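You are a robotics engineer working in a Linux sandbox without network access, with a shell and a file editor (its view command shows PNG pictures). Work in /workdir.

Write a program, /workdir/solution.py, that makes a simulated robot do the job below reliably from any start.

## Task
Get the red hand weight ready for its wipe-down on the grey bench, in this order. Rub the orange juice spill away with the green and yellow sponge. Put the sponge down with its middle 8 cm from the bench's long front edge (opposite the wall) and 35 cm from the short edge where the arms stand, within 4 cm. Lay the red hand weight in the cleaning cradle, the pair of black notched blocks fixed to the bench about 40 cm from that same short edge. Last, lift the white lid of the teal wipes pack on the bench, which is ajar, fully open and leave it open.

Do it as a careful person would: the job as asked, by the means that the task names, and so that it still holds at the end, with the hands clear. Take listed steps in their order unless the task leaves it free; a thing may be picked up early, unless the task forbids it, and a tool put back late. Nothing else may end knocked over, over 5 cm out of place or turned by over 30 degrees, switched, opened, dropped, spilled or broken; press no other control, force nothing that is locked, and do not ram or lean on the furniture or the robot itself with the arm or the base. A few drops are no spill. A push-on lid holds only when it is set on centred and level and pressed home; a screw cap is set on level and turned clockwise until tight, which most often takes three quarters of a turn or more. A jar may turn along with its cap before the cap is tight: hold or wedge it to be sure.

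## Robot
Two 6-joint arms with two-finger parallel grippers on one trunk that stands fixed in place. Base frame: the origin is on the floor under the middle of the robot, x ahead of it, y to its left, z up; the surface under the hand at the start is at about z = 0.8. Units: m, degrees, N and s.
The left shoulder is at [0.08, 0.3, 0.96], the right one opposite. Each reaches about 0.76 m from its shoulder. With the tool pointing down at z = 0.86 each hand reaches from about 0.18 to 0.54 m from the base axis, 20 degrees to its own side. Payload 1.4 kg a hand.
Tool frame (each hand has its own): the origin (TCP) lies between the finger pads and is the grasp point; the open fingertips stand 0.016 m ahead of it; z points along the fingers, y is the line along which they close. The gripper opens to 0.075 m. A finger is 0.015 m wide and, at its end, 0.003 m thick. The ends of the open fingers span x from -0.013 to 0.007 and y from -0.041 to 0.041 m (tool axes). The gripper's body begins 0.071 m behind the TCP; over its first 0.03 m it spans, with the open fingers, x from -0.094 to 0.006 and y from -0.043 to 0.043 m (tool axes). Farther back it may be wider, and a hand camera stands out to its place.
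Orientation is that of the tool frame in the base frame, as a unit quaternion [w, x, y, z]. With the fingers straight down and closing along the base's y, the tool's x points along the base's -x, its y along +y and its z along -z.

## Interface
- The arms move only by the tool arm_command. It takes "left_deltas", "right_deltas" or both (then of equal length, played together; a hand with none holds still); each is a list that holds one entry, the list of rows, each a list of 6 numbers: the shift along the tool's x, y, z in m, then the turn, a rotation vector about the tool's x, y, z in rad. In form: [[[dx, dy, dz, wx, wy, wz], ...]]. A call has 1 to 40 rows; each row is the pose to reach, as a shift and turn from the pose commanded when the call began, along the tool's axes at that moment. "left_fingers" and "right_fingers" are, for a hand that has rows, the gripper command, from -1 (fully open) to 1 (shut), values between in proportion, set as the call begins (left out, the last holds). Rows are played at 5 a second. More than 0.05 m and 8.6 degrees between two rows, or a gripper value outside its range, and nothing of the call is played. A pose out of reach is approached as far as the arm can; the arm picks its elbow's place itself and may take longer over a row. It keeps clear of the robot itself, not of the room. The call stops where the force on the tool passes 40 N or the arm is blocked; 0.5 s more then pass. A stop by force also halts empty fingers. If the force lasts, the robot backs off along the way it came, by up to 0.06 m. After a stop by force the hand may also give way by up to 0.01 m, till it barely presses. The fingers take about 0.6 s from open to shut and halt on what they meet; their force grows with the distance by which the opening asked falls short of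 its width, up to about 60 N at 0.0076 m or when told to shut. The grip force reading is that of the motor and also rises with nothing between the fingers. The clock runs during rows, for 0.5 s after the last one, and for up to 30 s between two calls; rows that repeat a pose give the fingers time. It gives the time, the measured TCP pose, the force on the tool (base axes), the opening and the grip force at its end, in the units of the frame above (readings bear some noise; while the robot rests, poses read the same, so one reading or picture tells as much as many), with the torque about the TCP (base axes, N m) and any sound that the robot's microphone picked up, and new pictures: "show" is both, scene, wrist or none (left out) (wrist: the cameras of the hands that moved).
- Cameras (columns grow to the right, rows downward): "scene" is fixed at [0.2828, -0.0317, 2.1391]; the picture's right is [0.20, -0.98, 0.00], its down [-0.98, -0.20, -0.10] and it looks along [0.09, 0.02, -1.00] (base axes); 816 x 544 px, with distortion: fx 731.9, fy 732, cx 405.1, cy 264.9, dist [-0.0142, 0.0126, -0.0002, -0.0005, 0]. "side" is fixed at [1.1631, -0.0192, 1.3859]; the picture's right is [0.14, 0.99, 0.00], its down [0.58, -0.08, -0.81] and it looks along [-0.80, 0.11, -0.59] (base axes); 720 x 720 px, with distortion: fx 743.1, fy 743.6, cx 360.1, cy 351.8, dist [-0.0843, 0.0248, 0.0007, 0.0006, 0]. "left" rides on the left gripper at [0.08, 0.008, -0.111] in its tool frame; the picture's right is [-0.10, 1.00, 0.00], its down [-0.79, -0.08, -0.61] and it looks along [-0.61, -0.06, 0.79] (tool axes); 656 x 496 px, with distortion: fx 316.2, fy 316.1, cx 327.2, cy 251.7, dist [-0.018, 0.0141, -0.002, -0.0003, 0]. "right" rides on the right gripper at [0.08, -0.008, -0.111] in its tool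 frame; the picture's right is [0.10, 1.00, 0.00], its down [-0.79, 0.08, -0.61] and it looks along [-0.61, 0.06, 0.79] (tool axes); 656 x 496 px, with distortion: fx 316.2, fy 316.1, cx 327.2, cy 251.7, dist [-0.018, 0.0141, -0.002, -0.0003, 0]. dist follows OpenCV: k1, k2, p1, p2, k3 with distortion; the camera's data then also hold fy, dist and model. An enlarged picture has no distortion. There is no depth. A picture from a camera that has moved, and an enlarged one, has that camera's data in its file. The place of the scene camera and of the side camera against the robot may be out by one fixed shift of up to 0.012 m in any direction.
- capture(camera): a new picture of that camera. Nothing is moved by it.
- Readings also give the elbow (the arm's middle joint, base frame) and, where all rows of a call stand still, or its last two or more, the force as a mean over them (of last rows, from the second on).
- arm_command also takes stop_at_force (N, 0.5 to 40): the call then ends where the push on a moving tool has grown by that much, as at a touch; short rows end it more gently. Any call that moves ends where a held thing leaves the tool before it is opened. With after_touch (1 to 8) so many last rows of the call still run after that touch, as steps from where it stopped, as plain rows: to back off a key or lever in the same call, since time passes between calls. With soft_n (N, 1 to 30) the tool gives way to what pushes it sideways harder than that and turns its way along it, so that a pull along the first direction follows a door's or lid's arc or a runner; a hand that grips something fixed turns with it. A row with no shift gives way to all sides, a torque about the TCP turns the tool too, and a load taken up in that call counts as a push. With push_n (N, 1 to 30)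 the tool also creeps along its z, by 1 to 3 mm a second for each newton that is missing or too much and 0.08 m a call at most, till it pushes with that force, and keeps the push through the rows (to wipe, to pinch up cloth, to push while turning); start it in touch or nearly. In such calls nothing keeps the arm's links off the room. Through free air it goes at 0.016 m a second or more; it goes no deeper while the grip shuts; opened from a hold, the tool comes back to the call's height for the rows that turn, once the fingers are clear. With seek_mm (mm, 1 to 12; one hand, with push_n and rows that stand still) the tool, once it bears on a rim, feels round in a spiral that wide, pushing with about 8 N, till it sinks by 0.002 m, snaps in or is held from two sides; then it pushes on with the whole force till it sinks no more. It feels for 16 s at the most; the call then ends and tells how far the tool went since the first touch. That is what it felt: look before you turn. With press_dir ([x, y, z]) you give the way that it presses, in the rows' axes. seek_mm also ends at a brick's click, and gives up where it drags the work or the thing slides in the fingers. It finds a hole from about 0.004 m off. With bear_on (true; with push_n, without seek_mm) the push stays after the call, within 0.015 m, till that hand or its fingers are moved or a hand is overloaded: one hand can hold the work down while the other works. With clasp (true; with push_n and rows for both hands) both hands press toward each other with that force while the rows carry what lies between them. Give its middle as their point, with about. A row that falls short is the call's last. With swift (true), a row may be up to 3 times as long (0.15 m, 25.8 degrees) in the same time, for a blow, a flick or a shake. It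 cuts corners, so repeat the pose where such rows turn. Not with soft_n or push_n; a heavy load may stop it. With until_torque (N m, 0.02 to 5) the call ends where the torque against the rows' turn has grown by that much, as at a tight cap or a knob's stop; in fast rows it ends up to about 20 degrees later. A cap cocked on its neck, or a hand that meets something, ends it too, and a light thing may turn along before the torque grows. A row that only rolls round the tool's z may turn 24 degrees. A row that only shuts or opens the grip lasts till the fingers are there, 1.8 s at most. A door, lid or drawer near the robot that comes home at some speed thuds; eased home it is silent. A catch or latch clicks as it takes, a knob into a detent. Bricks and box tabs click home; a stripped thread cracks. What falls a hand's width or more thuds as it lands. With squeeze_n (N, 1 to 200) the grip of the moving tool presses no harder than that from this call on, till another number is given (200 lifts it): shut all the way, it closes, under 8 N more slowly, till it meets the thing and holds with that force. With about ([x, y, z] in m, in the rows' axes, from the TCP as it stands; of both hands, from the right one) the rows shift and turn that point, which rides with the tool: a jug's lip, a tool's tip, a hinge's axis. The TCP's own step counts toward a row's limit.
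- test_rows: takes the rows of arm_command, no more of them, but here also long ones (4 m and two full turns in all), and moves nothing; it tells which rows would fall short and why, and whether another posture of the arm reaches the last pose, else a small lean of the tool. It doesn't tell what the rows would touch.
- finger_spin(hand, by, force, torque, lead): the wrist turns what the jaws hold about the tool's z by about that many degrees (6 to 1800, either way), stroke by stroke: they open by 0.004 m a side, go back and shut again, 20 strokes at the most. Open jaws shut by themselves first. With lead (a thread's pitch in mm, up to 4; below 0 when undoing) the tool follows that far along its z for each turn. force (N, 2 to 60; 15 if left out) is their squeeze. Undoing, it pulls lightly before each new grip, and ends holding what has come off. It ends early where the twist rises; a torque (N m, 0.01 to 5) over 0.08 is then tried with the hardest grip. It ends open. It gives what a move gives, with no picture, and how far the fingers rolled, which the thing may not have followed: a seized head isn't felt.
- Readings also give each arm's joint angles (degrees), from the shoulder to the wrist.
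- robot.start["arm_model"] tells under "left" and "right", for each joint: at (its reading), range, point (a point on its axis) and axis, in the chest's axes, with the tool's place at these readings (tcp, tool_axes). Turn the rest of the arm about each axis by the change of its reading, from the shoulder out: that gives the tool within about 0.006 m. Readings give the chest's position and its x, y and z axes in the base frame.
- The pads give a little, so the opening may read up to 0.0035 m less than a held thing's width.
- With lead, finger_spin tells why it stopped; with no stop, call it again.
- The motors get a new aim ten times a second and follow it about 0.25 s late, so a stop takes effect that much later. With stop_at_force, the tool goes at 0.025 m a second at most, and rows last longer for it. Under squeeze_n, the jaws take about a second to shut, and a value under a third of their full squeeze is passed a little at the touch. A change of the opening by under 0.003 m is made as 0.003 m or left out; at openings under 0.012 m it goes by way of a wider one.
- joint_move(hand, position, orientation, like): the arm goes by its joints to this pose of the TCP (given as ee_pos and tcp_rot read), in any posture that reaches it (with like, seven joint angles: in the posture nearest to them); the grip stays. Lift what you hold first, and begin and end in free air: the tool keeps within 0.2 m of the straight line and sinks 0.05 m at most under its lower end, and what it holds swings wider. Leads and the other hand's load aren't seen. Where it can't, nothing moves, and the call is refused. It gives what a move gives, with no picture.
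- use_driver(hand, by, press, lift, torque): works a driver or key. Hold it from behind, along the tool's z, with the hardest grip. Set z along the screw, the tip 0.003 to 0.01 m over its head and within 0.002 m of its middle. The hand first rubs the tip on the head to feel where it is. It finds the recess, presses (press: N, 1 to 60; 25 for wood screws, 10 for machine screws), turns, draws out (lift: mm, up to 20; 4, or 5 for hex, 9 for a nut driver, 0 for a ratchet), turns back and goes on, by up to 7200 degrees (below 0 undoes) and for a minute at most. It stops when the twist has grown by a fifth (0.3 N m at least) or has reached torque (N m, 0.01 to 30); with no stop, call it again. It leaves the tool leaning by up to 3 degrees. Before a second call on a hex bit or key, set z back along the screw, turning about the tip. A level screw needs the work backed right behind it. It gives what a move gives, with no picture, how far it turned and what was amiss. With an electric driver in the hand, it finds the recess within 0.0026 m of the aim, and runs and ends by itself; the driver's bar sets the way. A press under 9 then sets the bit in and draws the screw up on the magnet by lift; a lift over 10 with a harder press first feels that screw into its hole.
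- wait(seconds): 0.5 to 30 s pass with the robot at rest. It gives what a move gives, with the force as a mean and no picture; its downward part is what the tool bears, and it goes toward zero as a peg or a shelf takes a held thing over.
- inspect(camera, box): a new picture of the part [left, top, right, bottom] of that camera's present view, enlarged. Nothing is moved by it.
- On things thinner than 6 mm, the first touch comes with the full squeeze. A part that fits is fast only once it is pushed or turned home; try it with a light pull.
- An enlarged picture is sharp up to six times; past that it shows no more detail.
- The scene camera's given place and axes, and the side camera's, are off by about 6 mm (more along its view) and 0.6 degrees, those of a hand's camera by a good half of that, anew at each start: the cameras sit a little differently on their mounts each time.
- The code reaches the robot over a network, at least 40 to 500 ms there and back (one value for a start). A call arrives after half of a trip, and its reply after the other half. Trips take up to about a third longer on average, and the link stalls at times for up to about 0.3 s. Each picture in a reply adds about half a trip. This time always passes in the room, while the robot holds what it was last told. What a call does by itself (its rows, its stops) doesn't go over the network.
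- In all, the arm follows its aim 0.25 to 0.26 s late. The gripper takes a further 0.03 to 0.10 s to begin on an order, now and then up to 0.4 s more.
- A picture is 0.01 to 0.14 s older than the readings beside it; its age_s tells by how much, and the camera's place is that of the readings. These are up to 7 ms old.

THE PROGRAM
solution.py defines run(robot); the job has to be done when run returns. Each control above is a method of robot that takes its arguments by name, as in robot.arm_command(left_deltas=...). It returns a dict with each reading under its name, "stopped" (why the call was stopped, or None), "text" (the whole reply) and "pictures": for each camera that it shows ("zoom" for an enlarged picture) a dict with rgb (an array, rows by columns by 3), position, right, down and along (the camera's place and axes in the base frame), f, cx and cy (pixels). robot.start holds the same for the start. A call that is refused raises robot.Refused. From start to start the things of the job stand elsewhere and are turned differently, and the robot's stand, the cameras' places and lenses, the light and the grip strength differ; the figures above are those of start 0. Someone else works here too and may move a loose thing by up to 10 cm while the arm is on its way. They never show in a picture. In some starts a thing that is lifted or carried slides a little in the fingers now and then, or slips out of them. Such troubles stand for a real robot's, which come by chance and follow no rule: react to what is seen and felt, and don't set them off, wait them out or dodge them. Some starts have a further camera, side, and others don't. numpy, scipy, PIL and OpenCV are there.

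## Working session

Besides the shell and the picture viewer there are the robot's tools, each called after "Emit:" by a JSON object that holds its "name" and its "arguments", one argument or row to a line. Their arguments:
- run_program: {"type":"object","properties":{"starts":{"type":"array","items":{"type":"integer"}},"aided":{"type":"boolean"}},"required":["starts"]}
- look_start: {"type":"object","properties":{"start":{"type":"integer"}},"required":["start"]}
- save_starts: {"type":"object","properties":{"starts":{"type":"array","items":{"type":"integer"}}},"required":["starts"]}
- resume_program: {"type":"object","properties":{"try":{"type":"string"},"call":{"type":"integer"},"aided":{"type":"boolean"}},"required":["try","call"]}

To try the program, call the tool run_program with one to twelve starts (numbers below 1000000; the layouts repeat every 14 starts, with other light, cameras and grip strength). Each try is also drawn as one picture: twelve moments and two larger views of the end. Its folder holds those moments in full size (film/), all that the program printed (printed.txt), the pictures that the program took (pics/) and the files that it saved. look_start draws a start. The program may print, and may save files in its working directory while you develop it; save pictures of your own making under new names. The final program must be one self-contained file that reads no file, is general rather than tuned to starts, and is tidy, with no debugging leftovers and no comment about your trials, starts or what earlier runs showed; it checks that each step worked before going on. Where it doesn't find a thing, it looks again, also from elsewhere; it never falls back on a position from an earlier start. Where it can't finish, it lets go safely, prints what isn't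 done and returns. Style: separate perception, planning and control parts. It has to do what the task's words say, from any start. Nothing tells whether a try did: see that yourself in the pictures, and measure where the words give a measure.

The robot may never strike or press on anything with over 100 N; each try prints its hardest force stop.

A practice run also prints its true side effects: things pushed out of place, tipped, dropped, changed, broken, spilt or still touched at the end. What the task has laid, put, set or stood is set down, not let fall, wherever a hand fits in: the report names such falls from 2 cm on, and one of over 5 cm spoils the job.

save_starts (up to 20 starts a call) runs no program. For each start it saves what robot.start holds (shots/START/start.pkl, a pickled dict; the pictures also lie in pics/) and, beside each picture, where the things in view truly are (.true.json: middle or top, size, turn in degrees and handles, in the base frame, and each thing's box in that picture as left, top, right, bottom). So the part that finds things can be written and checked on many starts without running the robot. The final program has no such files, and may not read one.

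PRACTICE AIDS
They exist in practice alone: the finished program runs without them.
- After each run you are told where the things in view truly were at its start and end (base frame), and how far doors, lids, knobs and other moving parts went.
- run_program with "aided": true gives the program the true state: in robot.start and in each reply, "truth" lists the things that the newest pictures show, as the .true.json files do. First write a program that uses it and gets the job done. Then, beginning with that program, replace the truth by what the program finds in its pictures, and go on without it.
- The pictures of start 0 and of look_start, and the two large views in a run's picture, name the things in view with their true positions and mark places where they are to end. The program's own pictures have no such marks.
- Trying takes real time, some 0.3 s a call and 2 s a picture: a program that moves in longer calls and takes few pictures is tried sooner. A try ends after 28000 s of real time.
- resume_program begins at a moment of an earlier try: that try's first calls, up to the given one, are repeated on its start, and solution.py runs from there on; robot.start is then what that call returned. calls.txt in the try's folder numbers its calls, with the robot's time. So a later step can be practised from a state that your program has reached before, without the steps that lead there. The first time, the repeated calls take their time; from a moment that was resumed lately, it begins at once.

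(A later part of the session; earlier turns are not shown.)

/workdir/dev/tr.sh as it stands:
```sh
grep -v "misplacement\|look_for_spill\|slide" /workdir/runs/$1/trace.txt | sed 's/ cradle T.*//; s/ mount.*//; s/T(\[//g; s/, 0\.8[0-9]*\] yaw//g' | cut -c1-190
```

Emit:
{"name": "run_program", "arguments": {
  "starts": [210,211,212,213,223,224,225,226,227,237,214,215]
}}

```text
start 210: the program ran to its end; ended at 162 s after 75 calls; force stops 0; side effects: none; picture: runs/037_start210/film.png
truly, at the start (base frame, m): sponge middle [0.564, 0.278, 0.816]; hand weight middle [0.441, 0.162, 0.826], turned -100.0 degrees; right cleaning cradle top [0.68, -0.06, 0.804], turned 90.0 degrees; bench wipes pack lid middle [0.437, -0.045, 0.873], turned to 30.0 degrees (shut 0.0, open 150.0); dial middle [0.48, -0.33, 0.848], turned to 0.0 degrees (shut 0.0, open 355.0); kitchen timer middle [0.48, -0.33, 0.817], turned -180.0 degrees; paper cup middle [0.36, -0.33, 0.856], turned 90.0 degrees; kitchen scale tare button middle [0.745, -0.214, 0.819], slid to -0.0 (shut 0.0, open 0.002); wipes pack middle [0.43, -0.045, 0.823], turned 180.0 degrees; kitchen scale middle [0.8, -0.3, 0.809], turned 180.0 degrees; right bench drawer middle [0.577, 0.17, 0.66], slid to 0.0 (shut 0.0, open 0.36)
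truly, at the end (base frame, m): sponge middle [0.627, 0.25, 0.816]; cleaning bench top top [0.98, -0.04, 0.8], turned 90.0 degrees; hand weight middle [0.681, -0.061, 0.832], turned 0.0 degrees; right cleaning cradle top [0.68, -0.06, 0.804], turned 90.0 degrees; bench wipes pack lid middle [0.505, -0.045, 0.865], turned to 150.0 degrees (shut 0.0, open 150.0); paper cup middle [0.36, -0.33, 0.856], turned 90.0 degrees; dial middle [0.48, -0.33, 0.848], turned to 0.0 degrees (shut 0.0, open 355.0); kitchen timer middle [0.48, -0.33, 0.817], turned -180.0 degrees; wet wipe middle [0.433, -0.045, 0.834], its own corners [[0.451, 0.035, 0.833], [0.415, 0.035, 0.834], [0.415, -0.125, 0.834], [0.451, -0.125, 0.833]], 42% lying open; wipes pack middle [0.433, -0.045, 0.823], turned -180.0 degrees
truly, parts that move: bench wipes pack lid turns from 0 (shut) to 150 (open) degrees: 30 at the start, 30 to 150 on the way, 150 at the end; dial turns from 0 (shut) to 355 (open) degrees: 0 at the start, 0 to 0 on the way, 0 at the end; kitchen scale tare button slides from 0 (shut) to 2 (open) mm: -0 at the start, -0 to -0 on the way, -0 at the end; right bench drawer slides from 0 (shut) to 360 (open) mm: 0 at the start, 0 to 0 on the way, 0 at the end
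All done.
calls 75 real 430

start 211: the program ran to its end; ended at 184 s after 96 calls; force stops 0; side effects: none; picture: runs/037_start211/film.png
truly, at the start (base frame, m): sponge middle [0.555, 0.287, 0.816]; cleaning bench top top [0.98, -0.04, 0.8], turned 90.0 degrees; hand weight middle [0.352, 0.177, 0.826], turned 151.0 degrees; right cleaning cradle top [0.68, -0.06, 0.804], turned 90.0 degrees; bench wipes pack lid middle [0.437, -0.045, 0.873], turned to 30.0 degrees (shut 0.0, open 150.0); dial middle [0.48, -0.33, 0.848], turned to 0.0 degrees (shut 0.0, open 355.0); kitchen timer middle [0.48, -0.33, 0.817], turned 180.0 degrees; paper cup middle [0.36, -0.33, 0.856], turned 90.0 degrees; wet wipe middle [0.43, -0.045, 0.834], its own corners [[0.448, 0.035, 0.833], [0.412, 0.035, 0.834], [0.412, -0.125, 0.834], [0.448, -0.125, 0.833]], 39% lying open; wipes pack middle [0.43, -0.045, 0.823], turned 180.0 degrees; kitchen scale tare button middle [0.745, -0.214, 0.819], slid to -0.0 (shut 0.0, open 0.002); kitchen scale middle [0.8, -0.3, 0.809], turned 180.0 degrees
truly, at the end (base frame, m): sponge middle [0.631, 0.263, 0.816]; cleaning bench top top [0.98, -0.04, 0.8], turned 90.0 degrees; hand weight middle [0.685, -0.055, 0.833], turned 180.0 degrees; right cleaning cradle top [0.68, -0.06, 0.804], turned 90.0 degrees; bench wipes pack lid middle [0.504, -0.045, 0.865], turned to 150.0 degrees (shut 0.0, open 150.0); paper cup middle [0.36, -0.33, 0.856], turned 90.0 degrees; dial middle [0.48, -0.33, 0.848], turned to 0.0 degrees (shut 0.0, open 355.0); kitchen timer middle [0.48, -0.33, 0.817], turned 180.0 degrees; wet wipe middle [0.431, -0.045, 0.834], its own corners [[0.45, 0.035, 0.833], [0.414, 0.035, 0.834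], [0.413, -0.125, 0.834], [0.449, -0.125, 0.833]], 39% lying open; wipes pack middle [0.431, -0.045, 0.823], turned 180.0 degrees
truly, parts that move: bench wipes pack lid turns from 0 (shut) to 150 (open) degrees: 30 at the start, 30 to 150 on the way, 150 at the end; dial turns from 0 (shut) to 355 (open) degrees: 0 at the start, 0 to 0 on the way, 0 at the end; kitchen scale tare button slides from 0 (shut) to 2 (open) mm: -0 at the start, -0 to -0 on the way, -0 at the end; right bench drawer slides from 0 (shut) to 360 (open) mm: 0 at the start, 0 to 0 on the way, 0 at the end; middle bench drawer slides from 0 (shut) to 360 (open) mm: 0 at the start, 0 to 0 on the way, 0 at the end
Setback: the weight has been moved
All done.
calls 96 real 431

start 212: the program ran to its end; ended at 176 s after 83 calls; force stops 0; side effects: none; picture: runs/037_start212/film.png
truly, at the start (base frame, m): sponge middle [0.639, 0.237, 0.816]; hand weight middle [0.447, 0.115, 0.826], turned 2.0 degrees; right cleaning cradle top [0.73, -0.11, 0.804], turned 90.0 degrees; bench wipes pack lid middle [0.487, -0.095, 0.873], turned to 30.0 degrees (shut 0.0, open 150.0); paper cup middle [0.41, -0.38, 0.856], turned 90.0 degrees; dial middle [0.53, -0.38, 0.848], turned to 0.0 degrees (shut 0.0, open 355.0); kitchen timer middle [0.53, -0.38, 0.817], turned -180.0 degrees; wet wipe middle [0.48, -0.095, 0.834], its own corners [[0.498, -0.015, 0.833], [0.462, -0.015, 0.834], [0.462, -0.175, 0.834], [0.498, -0.175, 0.833]], 39% lying open; wipes pack middle [0.48, -0.095, 0.823], turned 180.0 degrees; right bench drawer middle [0.627, 0.12, 0.66], slid to 0.0 (shut 0.0, open 0.36)
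truly, at the end (base frame, m): sponge middle [0.697, 0.222, 0.816]; hand weight middle [0.727, -0.117, 0.833], turned -2.0 degrees; right cleaning cradle top [0.73, -0.11, 0.804], turned 90.0 degrees; bench wipes pack lid middle [0.556, -0.095, 0.865], turned to 150.0 degrees (shut 0.0, open 150.0); paper cup middle [0.41, -0.38, 0.856], turned 90.0 degrees; dial middle [0.53, -0.38, 0.848], turned to 0.0 degrees (shut 0.0, open 355.0); kitchen timer middle [0.53, -0.38, 0.817], turned -180.0 degrees; wet wipe middle [0.484, -0.095, 0.834], its own corners [[0.502, -0.015, 0.833], [0.466, -0.015, 0.834], [0.465, -0.175, 0.834], [0.501, -0.175, 0.833]], 39% lying open; wipes pack middle [0.484, -0.095, 0.823], turned 180.0 degrees
truly, parts that move: bench wipes pack lid turns from 0 (shut) to 150 (open) degrees: 30 at the start, 30 to 150 on the way, 150 at the end; dial turns from 0 (shut) to 355 (open) degrees: 0 at the start, 0 to 0 on the way, 0 at the end; right bench drawer slides from 0 (shut) to 360 (open) mm: 0 at the start, 0 to 0 on the way, 0 at the end; middle bench drawer slides from 0 (shut) to 360 (open) mm: 0 at the start, 0 to 0 on the way, 0 at the end; kitchen scale tare button slides from 0 (shut) to 2 (open) mm: -0 at the start, -0 to -0 on the way, -0 at the end
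Setback: the weight is not where it was seen
All done.
calls 83 real 443

start 213: the program ran to its end; ended at 173 s after 75 calls; force stops 0; side effects: none; picture: runs/037_start213/film.png
truly, at the start (base frame, m): sponge middle [0.618, 0.23, 0.816]; hand weight middle [0.376, 0.136, 0.826], turned -28.0 degrees; right cleaning cradle top [0.68, -0.11, 0.804], turned 90.0 degrees; bench wipes pack lid middle [0.437, -0.095, 0.873], turned to 30.0 degrees (shut 0.0, open 150.0); dial middle [0.48, -0.38, 0.848], turned to 0.0 degrees (shut 0.0, open 355.0); kitchen timer middle [0.48, -0.38, 0.817], turned -180.0 degrees; paper cup middle [0.36, -0.38, 0.856], turned 90.0 degrees; wet wipe middle [0.43, -0.095, 0.834], its own corners [[0.448, -0.015, 0.833], [0.412, -0.015, 0.834], [0.412, -0.175, 0.834], [0.448, -0.175, 0.833]], 39% lying open; wipes pack middle [0.43, -0.095, 0.823], turned 180.0 degrees; kitchen scale tare button middle [0.745, -0.264, 0.819], slid to -0.0 (shut 0.0, open 0.002); kitchen scale middle [0.8, -0.35, 0.809], turned 180.0 degrees; right bench drawer middle [0.577, 0.12, 0.66], slid to 0.0 (shut 0.0, open 0.36)
truly, at the end (base frame, m): sponge middle [0.624, 0.204, 0.816]; hand weight middle [0.68, -0.12, 0.832], turned -1.0 degrees; right cleaning cradle top [0.68, -0.11, 0.804], turned 90.0 degrees; bench wipes pack lid middle [0.506, -0.095, 0.865], turned to 150.0 degrees (shut 0.0, open 150.0); paper cup middle [0.36, -0.38, 0.856], turned 90.0 degrees; dial middle [0.48, -0.38, 0.848], turned to 0.0 degrees (shut 0.0, open 355.0); kitchen timer middle [0.48, -0.38, 0.817], turned -180.0 degrees; wet wipe middle [0.434, -0.095, 0.834], its own corners [[0.452, -0.015, 0.833], [0.416, -0.015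, 0.834], [0.415, -0.175, 0.834], [0.451, -0.175, 0.833]], 39% lying open; wipes pack middle [0.433, -0.095, 0.823], turned 180.0 degrees
truly, parts that move: bench wipes pack lid turns from 0 (shut) to 150 (open) degrees: 30 at the start, 30 to 150 on the way, 150 at the end; dial turns from 0 (shut) to 355 (open) degrees: 0 at the start, 0 to 0 on the way, 0 at the end; kitchen scale tare button slides from 0 (shut) to 2 (open) mm: -0 at the start, -0 to -0 on the way, -0 at the end; right bench drawer slides from 0 (shut) to 360 (open) mm: 0 at the start, 0 to 0 on the way, 0 at the end
All done.
calls 75 real 410

start 223: the program ran to its end; ended at 162 s after 64 calls; force stops 0; side effects: none; picture: runs/037_start223/film.png
truly, at the start (base frame, m): sponge middle [0.616, 0.161, 0.816]; cleaning bench top top [0.98, -0.14, 0.8], turned 90.0 degrees; hand weight middle [0.385, 0.142, 0.826], turned -161.0 degrees; right cleaning cradle top [0.68, -0.16, 0.804], turned 90.0 degrees; bench wipes pack lid middle [0.437, -0.145, 0.873], turned to 30.0 degrees (shut 0.0, open 150.0); paper cup middle [0.36, -0.43, 0.856], turned 90.0 degrees; dial middle [0.48, -0.43, 0.848], turned to 0.0 degrees (shut 0.0, open 355.0); wet wipe middle [0.43, -0.145, 0.834], its own corners [[0.448, -0.065, 0.833], [0.412, -0.065, 0.834], [0.412, -0.225, 0.834], [0.448, -0.225, 0.833]], 39% lying open; kitchen timer middle [0.48, -0.43, 0.817], turned -180.0 degrees; wipes pack middle [0.43, -0.145, 0.823], turned 180.0 degrees; kitchen scale tare button middle [0.745, -0.314, 0.819], slid to -0.0 (shut 0.0, open 0.002); right bench drawer middle [0.577, 0.07, 0.66], slid to 0.0 (shut 0.0, open 0.36); kitchen scale middle [0.8, -0.4, 0.809], turned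 180.0 degrees
truly, at the end (base frame, m): sponge middle [0.631, 0.159, 0.816]; cleaning bench top top [0.98, -0.14, 0.8], turned 90.0 degrees; hand weight middle [0.681, -0.164, 0.832], turned 179.0 degrees; right cleaning cradle top [0.68, -0.16, 0.804], turned 90.0 degrees; bench wipes pack lid middle [0.506, -0.145, 0.865], turned to 150.0 degrees (shut 0.0, open 150.0); paper cup middle [0.36, -0.43, 0.856], turned 90.0 degrees; wet wipe middle [0.433, -0.145, 0.834], its own corners [[0.451, -0.065, 0.833], [0.415, -0.065, 0.834], [0.415, -0.225, 0.834], [0.451, -0.225, 0.833]], 39% lying open; dial middle [0.48, -0.43, 0.848], turned to 0.0 degrees (shut 0.0, open 355.0); wipes pack middle [0.433, -0.145, 0.823], turned -180.0 degrees; kitchen timer middle [0.48, -0.43, 0.817], turned -180.0 degrees
truly, parts that move: bench wipes pack lid turns from 0 (shut) to 150 (open) degrees: 30 at the start, 30 to 150 on the way, 150 at the end; dial turns from 0 (shut) to 355 (open) degrees: 0 at the start, 0 to 0 on the way, 0 at the end; kitchen scale tare button slides from 0 (shut) to 2 (open) mm: -0 at the start, -0 to -0 on the way, -0 at the end; right bench drawer slides from 0 (shut) to 360 (open) mm: 0 at the start, 0 to 0 on the way, 0 at the end; middle bench drawer slides from 0 (shut) to 360 (open) mm: 0 at the start, 0 to 0 on the way, 0 at the end
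All done.
calls 64 real 394

start 224: the program ran to its end; ended at 168 s after 74 calls; force stops 0; side effects: none; picture: runs/037_start224/film.png
truly, at the start (base frame, m): sponge middle [0.564, 0.278, 0.816]; hand weight middle [0.441, 0.162, 0.826], turned -100.0 degrees; right cleaning cradle top [0.68, -0.06, 0.804], turned 90.0 degrees; bench wipes pack lid middle [0.437, -0.045, 0.873], turned to 30.0 degrees (shut 0.0, open 150.0); dial middle [0.48, -0.33, 0.848], turned to 0.0 degrees (shut 0.0, open 355.0); kitchen timer middle [0.48, -0.33, 0.817], turned -180.0 degrees; paper cup middle [0.36, -0.33, 0.856], turned 90.0 degrees; kitchen scale tare button middle [0.745, -0.214, 0.819], slid to -0.0 (shut 0.0, open 0.002); wipes pack middle [0.43, -0.045, 0.823], turned 180.0 degrees; kitchen scale middle [0.8, -0.3, 0.809], turned 180.0 degrees; right bench drawer middle [0.577, 0.17, 0.66], slid to 0.0 (shut 0.0, open 0.36)
truly, at the end (base frame, m): sponge middle [0.631, 0.255, 0.816]; cleaning bench top top [0.98, -0.04, 0.8], turned 90.0 degrees; hand weight middle [0.681, -0.065, 0.832], turned 0.0 degrees; right cleaning cradle top [0.68, -0.06, 0.804], turned 90.0 degrees; bench wipes pack lid middle [0.505, -0.045, 0.865], turned to 150.0 degrees (shut 0.0, open 150.0); paper cup middle [0.36, -0.33, 0.856], turned 90.0 degrees; dial middle [0.48, -0.33, 0.848], turned to 0.0 degrees (shut 0.0, open 355.0); kitchen timer middle [0.48, -0.33, 0.817], turned -180.0 degrees; wet wipe middle [0.433, -0.045, 0.834], its own corners [[0.451, 0.035, 0.833], [0.415, 0.035, 0.834], [0.415, -0.125, 0.834], [0.451, -0.125, 0.833]], 39% lying open; wipes pack middle [0.433, -0.045, 0.823], turned -180.0 degrees
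truly, parts that move: bench wipes pack lid turns from 0 (shut) to 150 (open) degrees: 30 at the start, 30 to 150 on the way, 150 at the end; dial turns from 0 (shut) to 355 (open) degrees: 0 at the start, 0 to 0 on the way, 0 at the end; kitchen scale tare button slides from 0 (shut) to 2 (open) mm: -0 at the start, -0 to -0 on the way, -0 at the end; right bench drawer slides from 0 (shut) to 360 (open) mm: 0 at the start, 0 to 0 on the way, 0 at the end
All done.
calls 74 real 421

start 225: the program ran to its end; ended at 139 s after 67 calls; force stops 0; side effects: none; picture: runs/037_start225/film.png
truly, at the start (base frame, m): sponge middle [0.555, 0.287, 0.816]; hand weight middle [0.352, 0.177, 0.826], turned 151.0 degrees; right cleaning cradle top [0.68, -0.06, 0.804], turned 90.0 degrees; bench wipes pack lid middle [0.437, -0.045, 0.873], turned to 30.0 degrees (shut 0.0, open 150.0); dial middle [0.48, -0.33, 0.848], turned to 0.8 degrees (shut 0.0, open 355.0); kitchen timer middle [0.48, -0.33, 0.817], turned -180.0 degrees; paper cup middle [0.36, -0.33, 0.856], turned 90.0 degrees; wet wipe middle [0.43, -0.045, 0.834], its own corners [[0.448, 0.035, 0.833], [0.412, 0.035, 0.834], [0.412, -0.125, 0.834], [0.448, -0.125, 0.833]], 39% lying open; wipes pack middle [0.43, -0.045, 0.823], turned 180.0 degrees; kitchen scale tare button middle [0.745, -0.214, 0.819], slid to -0.0 (shut 0.0, open 0.002); kitchen scale middle [0.8, -0.3, 0.809], turned 180.0 degrees
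truly, at the end (base frame, m): sponge middle [0.628, 0.267, 0.816]; hand weight middle [0.678, -0.055, 0.833], turned 179.0 degrees; right cleaning cradle top [0.68, -0.06, 0.804], turned 90.0 degrees; bench wipes pack lid middle [0.504, -0.045, 0.865], turned to 150.0 degrees (shut 0.0, open 150.0); paper cup middle [0.36, -0.33, 0.856], turned 90.0 degrees; dial middle [0.48, -0.33, 0.848], turned to 0.8 degrees (shut 0.0, open 355.0); kitchen timer middle [0.48, -0.33, 0.817], turned -180.0 degrees; wet wipe middle [0.431, -0.045, 0.834], its own corners [[0.449, 0.035, 0.833], [0.413, 0.035, 0.834], [0.413, -0.125, 0.834], [0.449, -0.125, 0.833]], 39% lying open; wipes pack middle [0.431, -0.045, 0.823], turned 180.0 degrees
truly, parts that move: bench wipes pack lid turns from 0 (shut) to 150 (open) degrees: 30 at the start, 30 to 150 on the way, 150 at the end; dial turns from 0 (shut) to 355 (open) degrees: 0.8 at the start, 0.8 to 0.8 on the way, 0.8 at the end; kitchen scale tare button slides from 0 (shut) to 2 (open) mm: -0 at the start, -0 to -0 on the way, -0 at the end; right bench drawer slides from 0 (shut) to 360 (open) mm: 0 at the start, 0 to 0 on the way, 0 at the end; middle bench drawer slides from 0 (shut) to 360 (open) mm: 0 at the start, 0 to 0 on the way, 0 at the end
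All done.
calls 67 real 393

start 226: the program ran to its end; ended at 201 s after 86 calls; force stops 0; side effects: none; picture: runs/037_start226/film.png
truly, at the start (base frame, m): sponge middle [0.639, 0.237, 0.816]; hand weight middle [0.447, 0.115, 0.826], turned 2.0 degrees; right cleaning cradle top [0.73, -0.11, 0.804], turned 90.0 degrees; bench wipes pack lid middle [0.487, -0.095, 0.873], turned to 30.0 degrees (shut 0.0, open 150.0); paper cup middle [0.41, -0.38, 0.856], turned 90.0 degrees; dial middle [0.53, -0.38, 0.848], turned to 0.0 degrees (shut 0.0, open 355.0); kitchen timer middle [0.53, -0.38, 0.817], turned -180.0 degrees; wet wipe middle [0.48, -0.095, 0.834], its own corners [[0.498, -0.015, 0.833], [0.462, -0.015, 0.834], [0.462, -0.175, 0.834], [0.498, -0.175, 0.833]], 39% lying open; wipes pack middle [0.48, -0.095, 0.823], turned 180.0 degrees; right bench drawer middle [0.627, 0.12, 0.66], slid to 0.0 (shut 0.0, open 0.36)
truly, at the end (base frame, m): sponge middle [0.674, 0.219, 0.816]; hand weight middle [0.728, -0.121, 0.833], turned 177.0 degrees; right cleaning cradle top [0.73, -0.11, 0.804], turned 90.0 degrees; bench wipes pack lid middle [0.553, -0.095, 0.865], turned to 150.0 degrees (shut 0.0, open 150.0); paper cup middle [0.41, -0.38, 0.856], turned 90.0 degrees; dial middle [0.53, -0.38, 0.848], turned to 0.0 degrees (shut 0.0, open 355.0); kitchen timer middle [0.53, -0.38, 0.817], turned -180.0 degrees; wet wipe middle [0.481, -0.095, 0.834], its own corners [[0.499, -0.015, 0.833], [0.463, -0.015, 0.834], [0.463, -0.175, 0.834], [0.499, -0.175, 0.833]], 39% lying open; wipes pack middle [0.481, -0.095, 0.823], turned 180.0 degrees
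truly, parts that move: bench wipes pack lid turns from 0 (shut) to 150 (open) degrees: 30 at the start, 30 to 150 on the way, 150 at the end; dial turns from 0 (shut) to 355 (open) degrees: 0 at the start, 0 to 0 on the way, 0 at the end; right bench drawer slides from 0 (shut) to 360 (open) mm: 0 at the start, 0 to 0 on the way, 0 at the end; middle bench drawer slides from 0 (shut) to 360 (open) mm: 0 at the start, 0 to 0 on the way, 0 at the end; kitchen scale tare button slides from 0 (shut) to 2 (open) mm: -0 at the start, -0 to -0 on the way, -0 at the end
All done.
calls 86 real 502

start 227: the program ran to its end; ended at 189 s after 101 calls; force stops 0; side effects: none; picture: runs/037_start227/film.png
truly, at the start (base frame, m): sponge middle [0.618, 0.23, 0.816]; hand weight middle [0.376, 0.136, 0.826], turned -28.0 degrees; right cleaning cradle top [0.68, -0.11, 0.804], turned 90.0 degrees; bench wipes pack lid middle [0.437, -0.095, 0.873], turned to 30.0 degrees (shut 0.0, open 150.0); dial middle [0.48, -0.38, 0.848], turned to 0.0 degrees (shut 0.0, open 355.0); kitchen timer middle [0.48, -0.38, 0.817], turned -180.0 degrees; paper cup middle [0.36, -0.38, 0.856], turned 90.0 degrees; wet wipe middle [0.43, -0.095, 0.834], its own corners [[0.448, -0.015, 0.833], [0.412, -0.015, 0.834], [0.412, -0.175, 0.834], [0.448, -0.175, 0.833]], 39% lying open; wipes pack middle [0.43, -0.095, 0.823], turned 180.0 degrees; kitchen scale tare button middle [0.745, -0.264, 0.819], slid to -0.0 (shut 0.0, open 0.002); kitchen scale middle [0.8, -0.35, 0.809], turned 180.0 degrees; right bench drawer middle [0.577, 0.12, 0.66], slid to 0.0 (shut 0.0, open 0.36)
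truly, at the end (base frame, m): sponge middle [0.629, 0.206, 0.816]; hand weight middle [0.676, -0.105, 0.833], turned 1.0 degrees; right cleaning cradle top [0.68, -0.11, 0.804], turned 90.0 degrees; bench wipes pack lid middle [0.506, -0.095, 0.865], turned to 150.0 degrees (shut 0.0, open 150.0); paper cup middle [0.36, -0.38, 0.856], turned 90.0 degrees; dial middle [0.48, -0.38, 0.848], turned to 0.0 degrees (shut 0.0, open 355.0); kitchen timer middle [0.48, -0.38, 0.817], turned -180.0 degrees; wet wipe middle [0.434, -0.095, 0.834], its own corners [[0.452, -0.015, 0.833], [0.416, -0.015, 0.834], [0.415, -0.175, 0.834], [0.451, -0.175, 0.833]], 39% lying open; wipes pack middle [0.434, -0.095, 0.823], turned 180.0 degrees
truly, parts that move: bench wipes pack lid turns from 0 (shut) to 150 (open) degrees: 30 at the start, 30 to 150 on the way, 150 at the end; dial turns from 0 (shut) to 355 (open) degrees: 0 at the start, 0 to 0 on the way, 0 at the end; kitchen scale tare button slides from 0 (shut) to 2 (open) mm: -0 at the start, -0 to -0 on the way, -0 at the end; right bench drawer slides from 0 (shut) to 360 (open) mm: 0 at the start, 0 to 0 on the way, 0 at the end
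Setback: the weight has been moved
Setback: stopped in row 8 (right hand): the held thing left the tool; the comma
All done.
calls 101 real 439

start 237: the program ran to its end; ended at 130 s after 65 calls; force stops 0; side effects: none; picture: runs/037_start237/film.png
truly, at the start (base frame, m): sponge middle [0.616, 0.161, 0.816]; hand weight middle [0.385, 0.142, 0.826], turned -161.0 degrees; right cleaning cradle top [0.68, -0.16, 0.804], turned 90.0 degrees; bench wipes pack lid middle [0.437, -0.145, 0.873], turned to 30.0 degrees (shut 0.0, open 150.0); paper cup middle [0.36, -0.43, 0.856], turned 90.0 degrees; dial middle [0.48, -0.43, 0.848], turned to 0.0 degrees (shut 0.0, open 355.0); wet wipe middle [0.43, -0.145, 0.834], its own corners [[0.448, -0.065, 0.833], [0.412, -0.065, 0.834], [0.412, -0.225, 0.834], [0.448, -0.225, 0.833]], 39% lying open; kitchen timer middle [0.48, -0.43, 0.817], turned -180.0 degrees; wipes pack middle [0.43, -0.145, 0.823], turned 180.0 degrees; kitchen scale tare button middle [0.745, -0.314, 0.819], slid to -0.0 (shut 0.0, open 0.002); right bench drawer middle [0.577, 0.07, 0.66], slid to 0.0 (shut 0.0, open 0.36); kitchen scale middle [0.8, -0.4, 0.809], turned 180.0 degrees
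truly, at the end (base frame, m): sponge middle [0.64, 0.165, 0.816]; hand weight middle [0.68, -0.159, 0.832], turned 180.0 degrees; right cleaning cradle top [0.68, -0.16, 0.804], turned 90.0 degrees; bench wipes pack lid middle [0.505, -0.145, 0.865], turned to 150.0 degrees (shut 0.0, open 150.0); paper cup middle [0.36, -0.43, 0.856], turned 90.0 degrees; wet wipe middle [0.433, -0.145, 0.834], its own corners [[0.451, -0.065, 0.833], [0.415, -0.065, 0.834], [0.414, -0.225, 0.834], [0.45, -0.225, 0.833]], 41% lying open; dial middle [0.48, -0.43, 0.848], turned to 0.0 degrees (shut 0.0, open 355.0); wipes pack middle [0.432, -0.145, 0.823], turned 180.0 degrees; kitchen timer middle [0.48, -0.43, 0.817], turned -180.0 degrees
truly, parts that move: bench wipes pack lid turns from 0 (shut) to 150 (open) degrees: 30 at the start, 30 to 150 on the way, 150 at the end; dial turns from 0 (shut) to 355 (open) degrees: 0 at the start, 0 to 0 on the way, 0 at the end; kitchen scale tare button slides from 0 (shut) to 2 (open) mm: -0 at the start, -0 to -0 on the way, -0 at the end; right bench drawer slides from 0 (shut) to 360 (open) mm: 0 at the start, 0 to 0 on the way, 0 at the end; middle bench drawer slides from 0 (shut) to 360 (open) mm: 0 at the start, 0 to 0 on the way, 0 at the end
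All done.
calls 65 real 351

start 214: the program ran to its end; ended at 160 s after 70 calls; force stops 0; side effects: none; picture: runs/037_start214/film.png
truly, at the start (base frame, m): sponge middle [0.647, 0.221, 0.816]; hand weight middle [0.416, 0.17, 0.826], turned -59.0 degrees; right cleaning cradle top [0.68, -0.11, 0.804], turned 90.0 degrees; bench wipes pack lid middle [0.437, -0.095, 0.873], turned to 30.0 degrees (shut 0.0, open 150.0); dial middle [0.48, -0.38, 0.848], turned to 0.0 degrees (shut 0.0, open 355.0); kitchen timer middle [0.48, -0.38, 0.817], turned -180.0 degrees; paper cup middle [0.36, -0.38, 0.856], turned 90.0 degrees; wet wipe middle [0.43, -0.095, 0.834], its own corners [[0.448, -0.015, 0.833], [0.412, -0.015, 0.834], [0.412, -0.175, 0.834], [0.448, -0.175, 0.833]], 39% lying open; wipes pack middle [0.43, -0.095, 0.823], turned 180.0 degrees; kitchen scale tare button middle [0.745, -0.264, 0.819], slid to -0.0 (shut 0.0, open 0.002); kitchen scale middle [0.8, -0.35, 0.809], turned 180.0 degrees; right bench drawer middle [0.577, 0.12, 0.66], slid to 0.0 (shut 0.0, open 0.36)
truly, at the end (base frame, m): sponge middle [0.631, 0.209, 0.816]; hand weight middle [0.673, -0.1, 0.834], turned 1.0 degrees; right cleaning cradle top [0.68, -0.11, 0.804], turned 90.0 degrees; bench wipes pack lid middle [0.505, -0.095, 0.865], turned to 150.0 degrees (shut 0.0, open 150.0); paper cup middle [0.36, -0.38, 0.856], turned 90.0 degrees; dial middle [0.48, -0.38, 0.848], turned to 0.0 degrees (shut 0.0, open 355.0); kitchen timer middle [0.48, -0.38, 0.817], turned -180.0 degrees; wet wipe middle [0.432, -0.095, 0.834], its own corners [[0.45, -0.015, 0.833], [0.414, -0.015, 0.834], [0.414, -0.175, 0.834], [0.45, -0.175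, 0.833]], 39% lying open; wipes pack middle [0.432, -0.095, 0.823], turned -180.0 degrees
truly, parts that move: bench wipes pack lid turns from 0 (shut) to 150 (open) degrees: 30 at the start, 30 to 150 on the way, 150 at the end; dial turns from 0 (shut) to 355 (open) degrees: 0 at the start, 0 to 0 on the way, 0 at the end; kitchen scale tare button slides from 0 (shut) to 2 (open) mm: -0 at the start, -0 to -0 on the way, -0 at the end; right bench drawer slides from 0 (shut) to 360 (open) mm: 0 at the start, 0 to 0 on the way, 0 at the end; middle bench drawer slides from 0 (shut) to 360 (open) mm: 0 at the start, 0 to 0 on the way, 0 at the end
All done.
calls 70 real 384

start 215: the program ran to its end; ended at 252 s after 117 calls; force stops 0; side effects: none; picture: runs/037_start215/film.png
truly, at the start (base frame, m): sponge middle [0.603, 0.294, 0.816]; cleaning bench top top [1.03, -0.04, 0.8], turned 90.0 degrees; hand weight middle [0.416, 0.213, 0.826], turned -108.0 degrees; right cleaning cradle top [0.73, -0.06, 0.804], turned 90.0 degrees; bench wipes pack lid middle [0.487, -0.045, 0.873], turned to 30.0 degrees (shut 0.0, open 150.0); paper cup middle [0.41, -0.33, 0.856], turned 90.0 degrees; dial middle [0.53, -0.33, 0.848], turned to 0.0 degrees (shut 0.0, open 355.0); kitchen timer middle [0.53, -0.33, 0.817], turned -180.0 degrees; wet wipe middle [0.48, -0.045, 0.834], its own corners [[0.498, 0.035, 0.833], [0.462, 0.035, 0.834], [0.462, -0.125, 0.834], [0.498, -0.125, 0.833]], 39% lying open; wipes pack middle [0.48, -0.045, 0.823], turned 180.0 degrees; right bench drawer middle [0.627, 0.17, 0.66], slid to 0.0 (shut 0.0, open 0.36)
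truly, at the end (base frame, m): sponge middle [0.683, 0.259, 0.816]; cleaning bench top top [1.03, -0.04, 0.8], turned 90.0 degrees; hand weight middle [0.73, -0.062, 0.832], turned 179.0 degrees; right cleaning cradle top [0.73, -0.06, 0.804], turned 90.0 degrees; bench wipes pack lid middle [0.555, -0.045, 0.865], turned to 150.0 degrees (shut 0.0, open 150.0); paper cup middle [0.41, -0.33, 0.856], turned 90.0 degrees; dial middle [0.53, -0.33, 0.848], turned to 0.0 degrees (shut 0.0, open 355.0); kitchen timer middle [0.53, -0.33, 0.817], turned -180.0 degrees; wet wipe middle [0.483, -0.045, 0.834], its own corners [[0.5, 0.035, 0.833], [0.465, 0.035, 0.834], [0.466, -0.125, 0.834], [0.502, -0.125, 0.833]], 40% lying open; wipes pack middle [0.483, -0.045, 0.823], turned -180.0 degrees
truly, parts that move: bench wipes pack lid turns from 0 (shut) to 150 (open) degrees: 30 at the start, 30 to 150 on the way, 150 at the end; dial turns from 0 (shut) to 355 (open) degrees: 0 at the start, 0 to 0 on the way, 0 at the end; right bench drawer slides from 0 (shut) to 360 (open) mm: 0 at the start, 0 to 0 on the way, 0 at the end; middle bench drawer slides from 0 (shut) to 360 (open) mm: 0 at the start, 0 to 0 on the way, 0 at the end; kitchen scale tare button slides from 0 (shut) to 2 (open) mm: -0 at the start, -0 to -0 on the way, -0 at the end
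Setback: the weight is not where it was seen
All done.
calls 117 real 633
```

View /workdir/runs/037_start227/film.png

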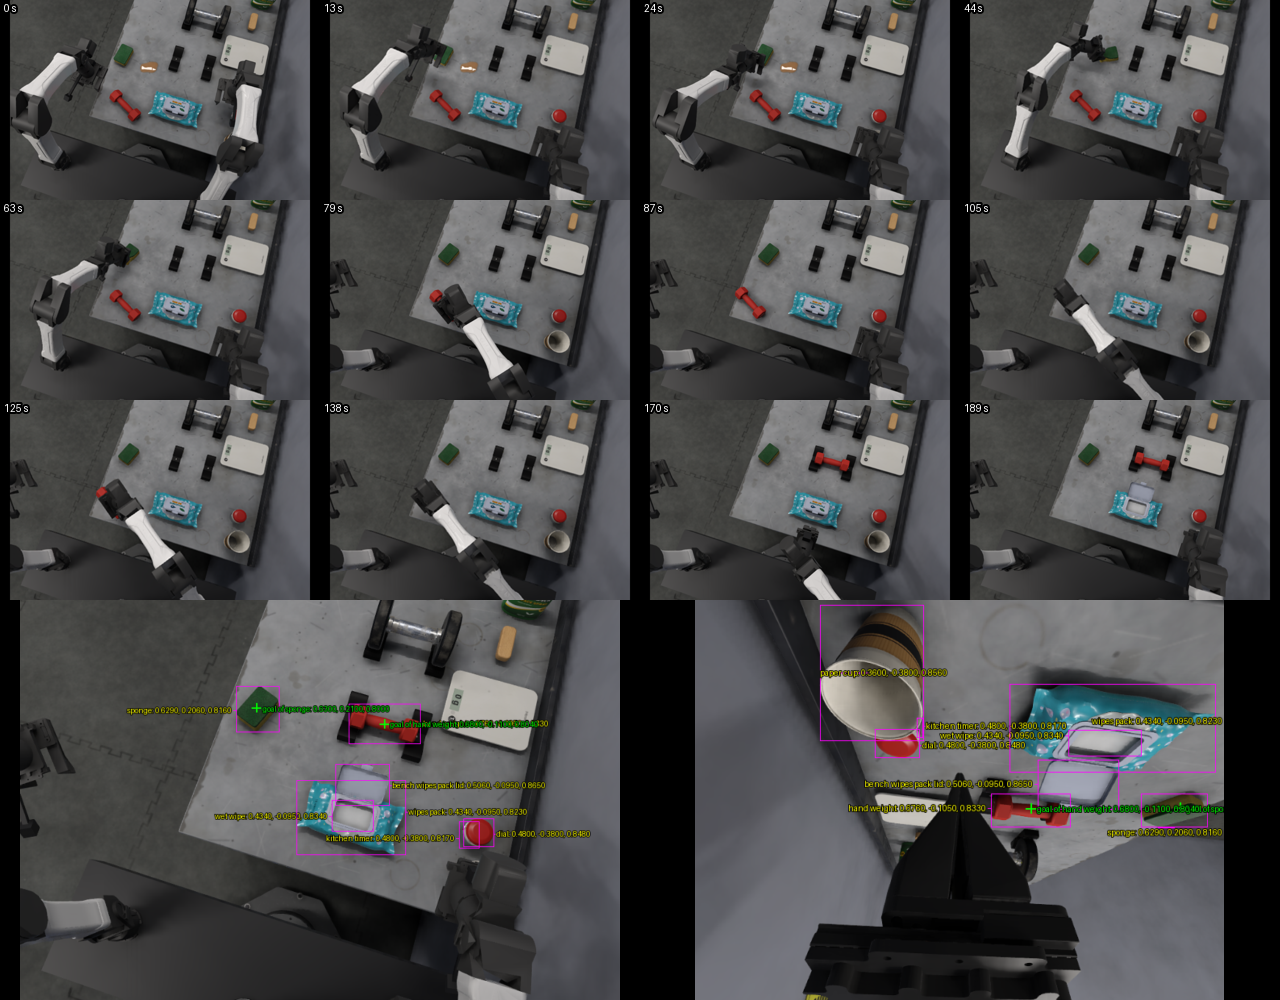

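```bash
cd /workdir; ls runs/037_start227 runs/037_start227/film; sh dev/tr.sh 037_start227 | cut -c1-170 | grep -v "sight err"
```

```text
runs/037_start227:
calls.txt
film
film.png
log.pkl
pics
printed.txt
solution.py
trace.txt

runs/037_start227/film:
00_0s.png
01_13s.png
02_24s.png
03_44s.png
04_63s.png
05_79s.png
06_87s.png
07_105s.png
08_125s.png
09_138s.png
10_170s.png
11_189s.png
   [3] survey sponge 0.614, 0.233 170) weight 0.371, 0.141 62) pack 0.423, -0.093 89)
[3|7s] use_sponge
   [14] approach Plan(0.66 t0.0 l0.0) q [ -7.  37. 103.  -8.   1.  -2.] tilt 50
   [22] grasp p [0.595 0.236 0.826] F [-4.1, 0.8, 1.8] w 0.039 g 6.3 off [ 2.9 -0.3  2.5] [-0.5 -0.5  0.1]
[22|32s] wipe left 4
   [23] check_landed p [0.647 0.147 0.819] F [-9.6, 0.2, 4.9] w 0.039 g 6.3 off [ 0.2 -0.9 -3.7] [-0.2 -0.1 -0.2] q [-7. 61. 57. 26. 39. 37.]
   [29] check_landed p [0.603 0.218 0.824] F [-1.2, 0.4, 3.5] w 0.039 g 6.1 off [-0.   0.6  1.3] [ 0.1 -0.1  0. ] q [-6. 39. 98. -5. 11.  6.]
   [34] survey sponge 0.625, 0.209 159) weight 0.371, 0.141 62) pack 0.423, -0.093 89)
[35|72s] cradle_weight
[35|72s] bring_weight right .
Setback: the weight has been moved
   [43] survey sponge 0.625, 0.209 159) weight 0.364, 0.212 61) pack 0.423, -0.093 89)
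[44|87s] cradle_weight
[44|87s] bring_weight right .
   [51] approach Plan(0.77 t35 l6) q [56. 61. 52. 34. -8.  2.] tilt 35
   [54] grasp p [0.363 0.214 0.828] F [-3.3, -5.9, 0.6] w 0.0288 g 58.2 off [-0.4  2.5  0.2] [0.4 0.2 0.3]
   STOP 55 stopped in row 8 (right hand): the held thing left the tool; the commanded pose is now the measured one
Setback: stopped in row 8 (right hand): the held thing left the tool; the commanded pose is now the measured one
   [60] survey sponge 0.625, 0.209 159) weight 0.365, 0.208 60) pack 0.423, -0.093 89)
[61|118s] cradle_weight
[61|118s] bring_weight right .
   [70] approach Plan(0.77 t35 l6) q [56. 60. 54. 33. -8.  2.] tilt 35
   [75] grasp p [0.366 0.209 0.829] F [-0.7, -0.9, 1.0] w 0.0288 g 57.9 off [0.9 2.2 1. ] [ 0.1 -0.1 -0. ]
   [76] check_landed p [ 0.67  -0.113  0.831] F [-8.2, -2.4, -2.1] w 0.0288 g 57.6 off [-0.8 -2.9  0. ] [ 0.   0.6 -0.9] q [ 13.  62.  55.  23. -25. -75.]
   [77] measure_overhang -0.01753352887668174
   [78] check_landed p [ 0.669 -0.093  0.831] F [-3.6, 0.3, -2.1] w 0.0288 g 58.3 off [-2.  -0.5  0.1] [-0.3  0.5 -0.3] q [ 15.  63.  53.  24. -24. -74.]
   [79] measure_overhang 0.0046478599973058775
   [84] survey sponge 0.625, 0.209 159) weight 0.672, -0.103 90) pack 0.423, -0.093 89)
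[85|165s] open_lid
   [99] survey sponge 0.625, 0.209 159) weight 0.672, -0.103 90) pack 0.427, -0.092 89)
   [101] measure_lid 150.0
All done.
calls 101 real 439
```

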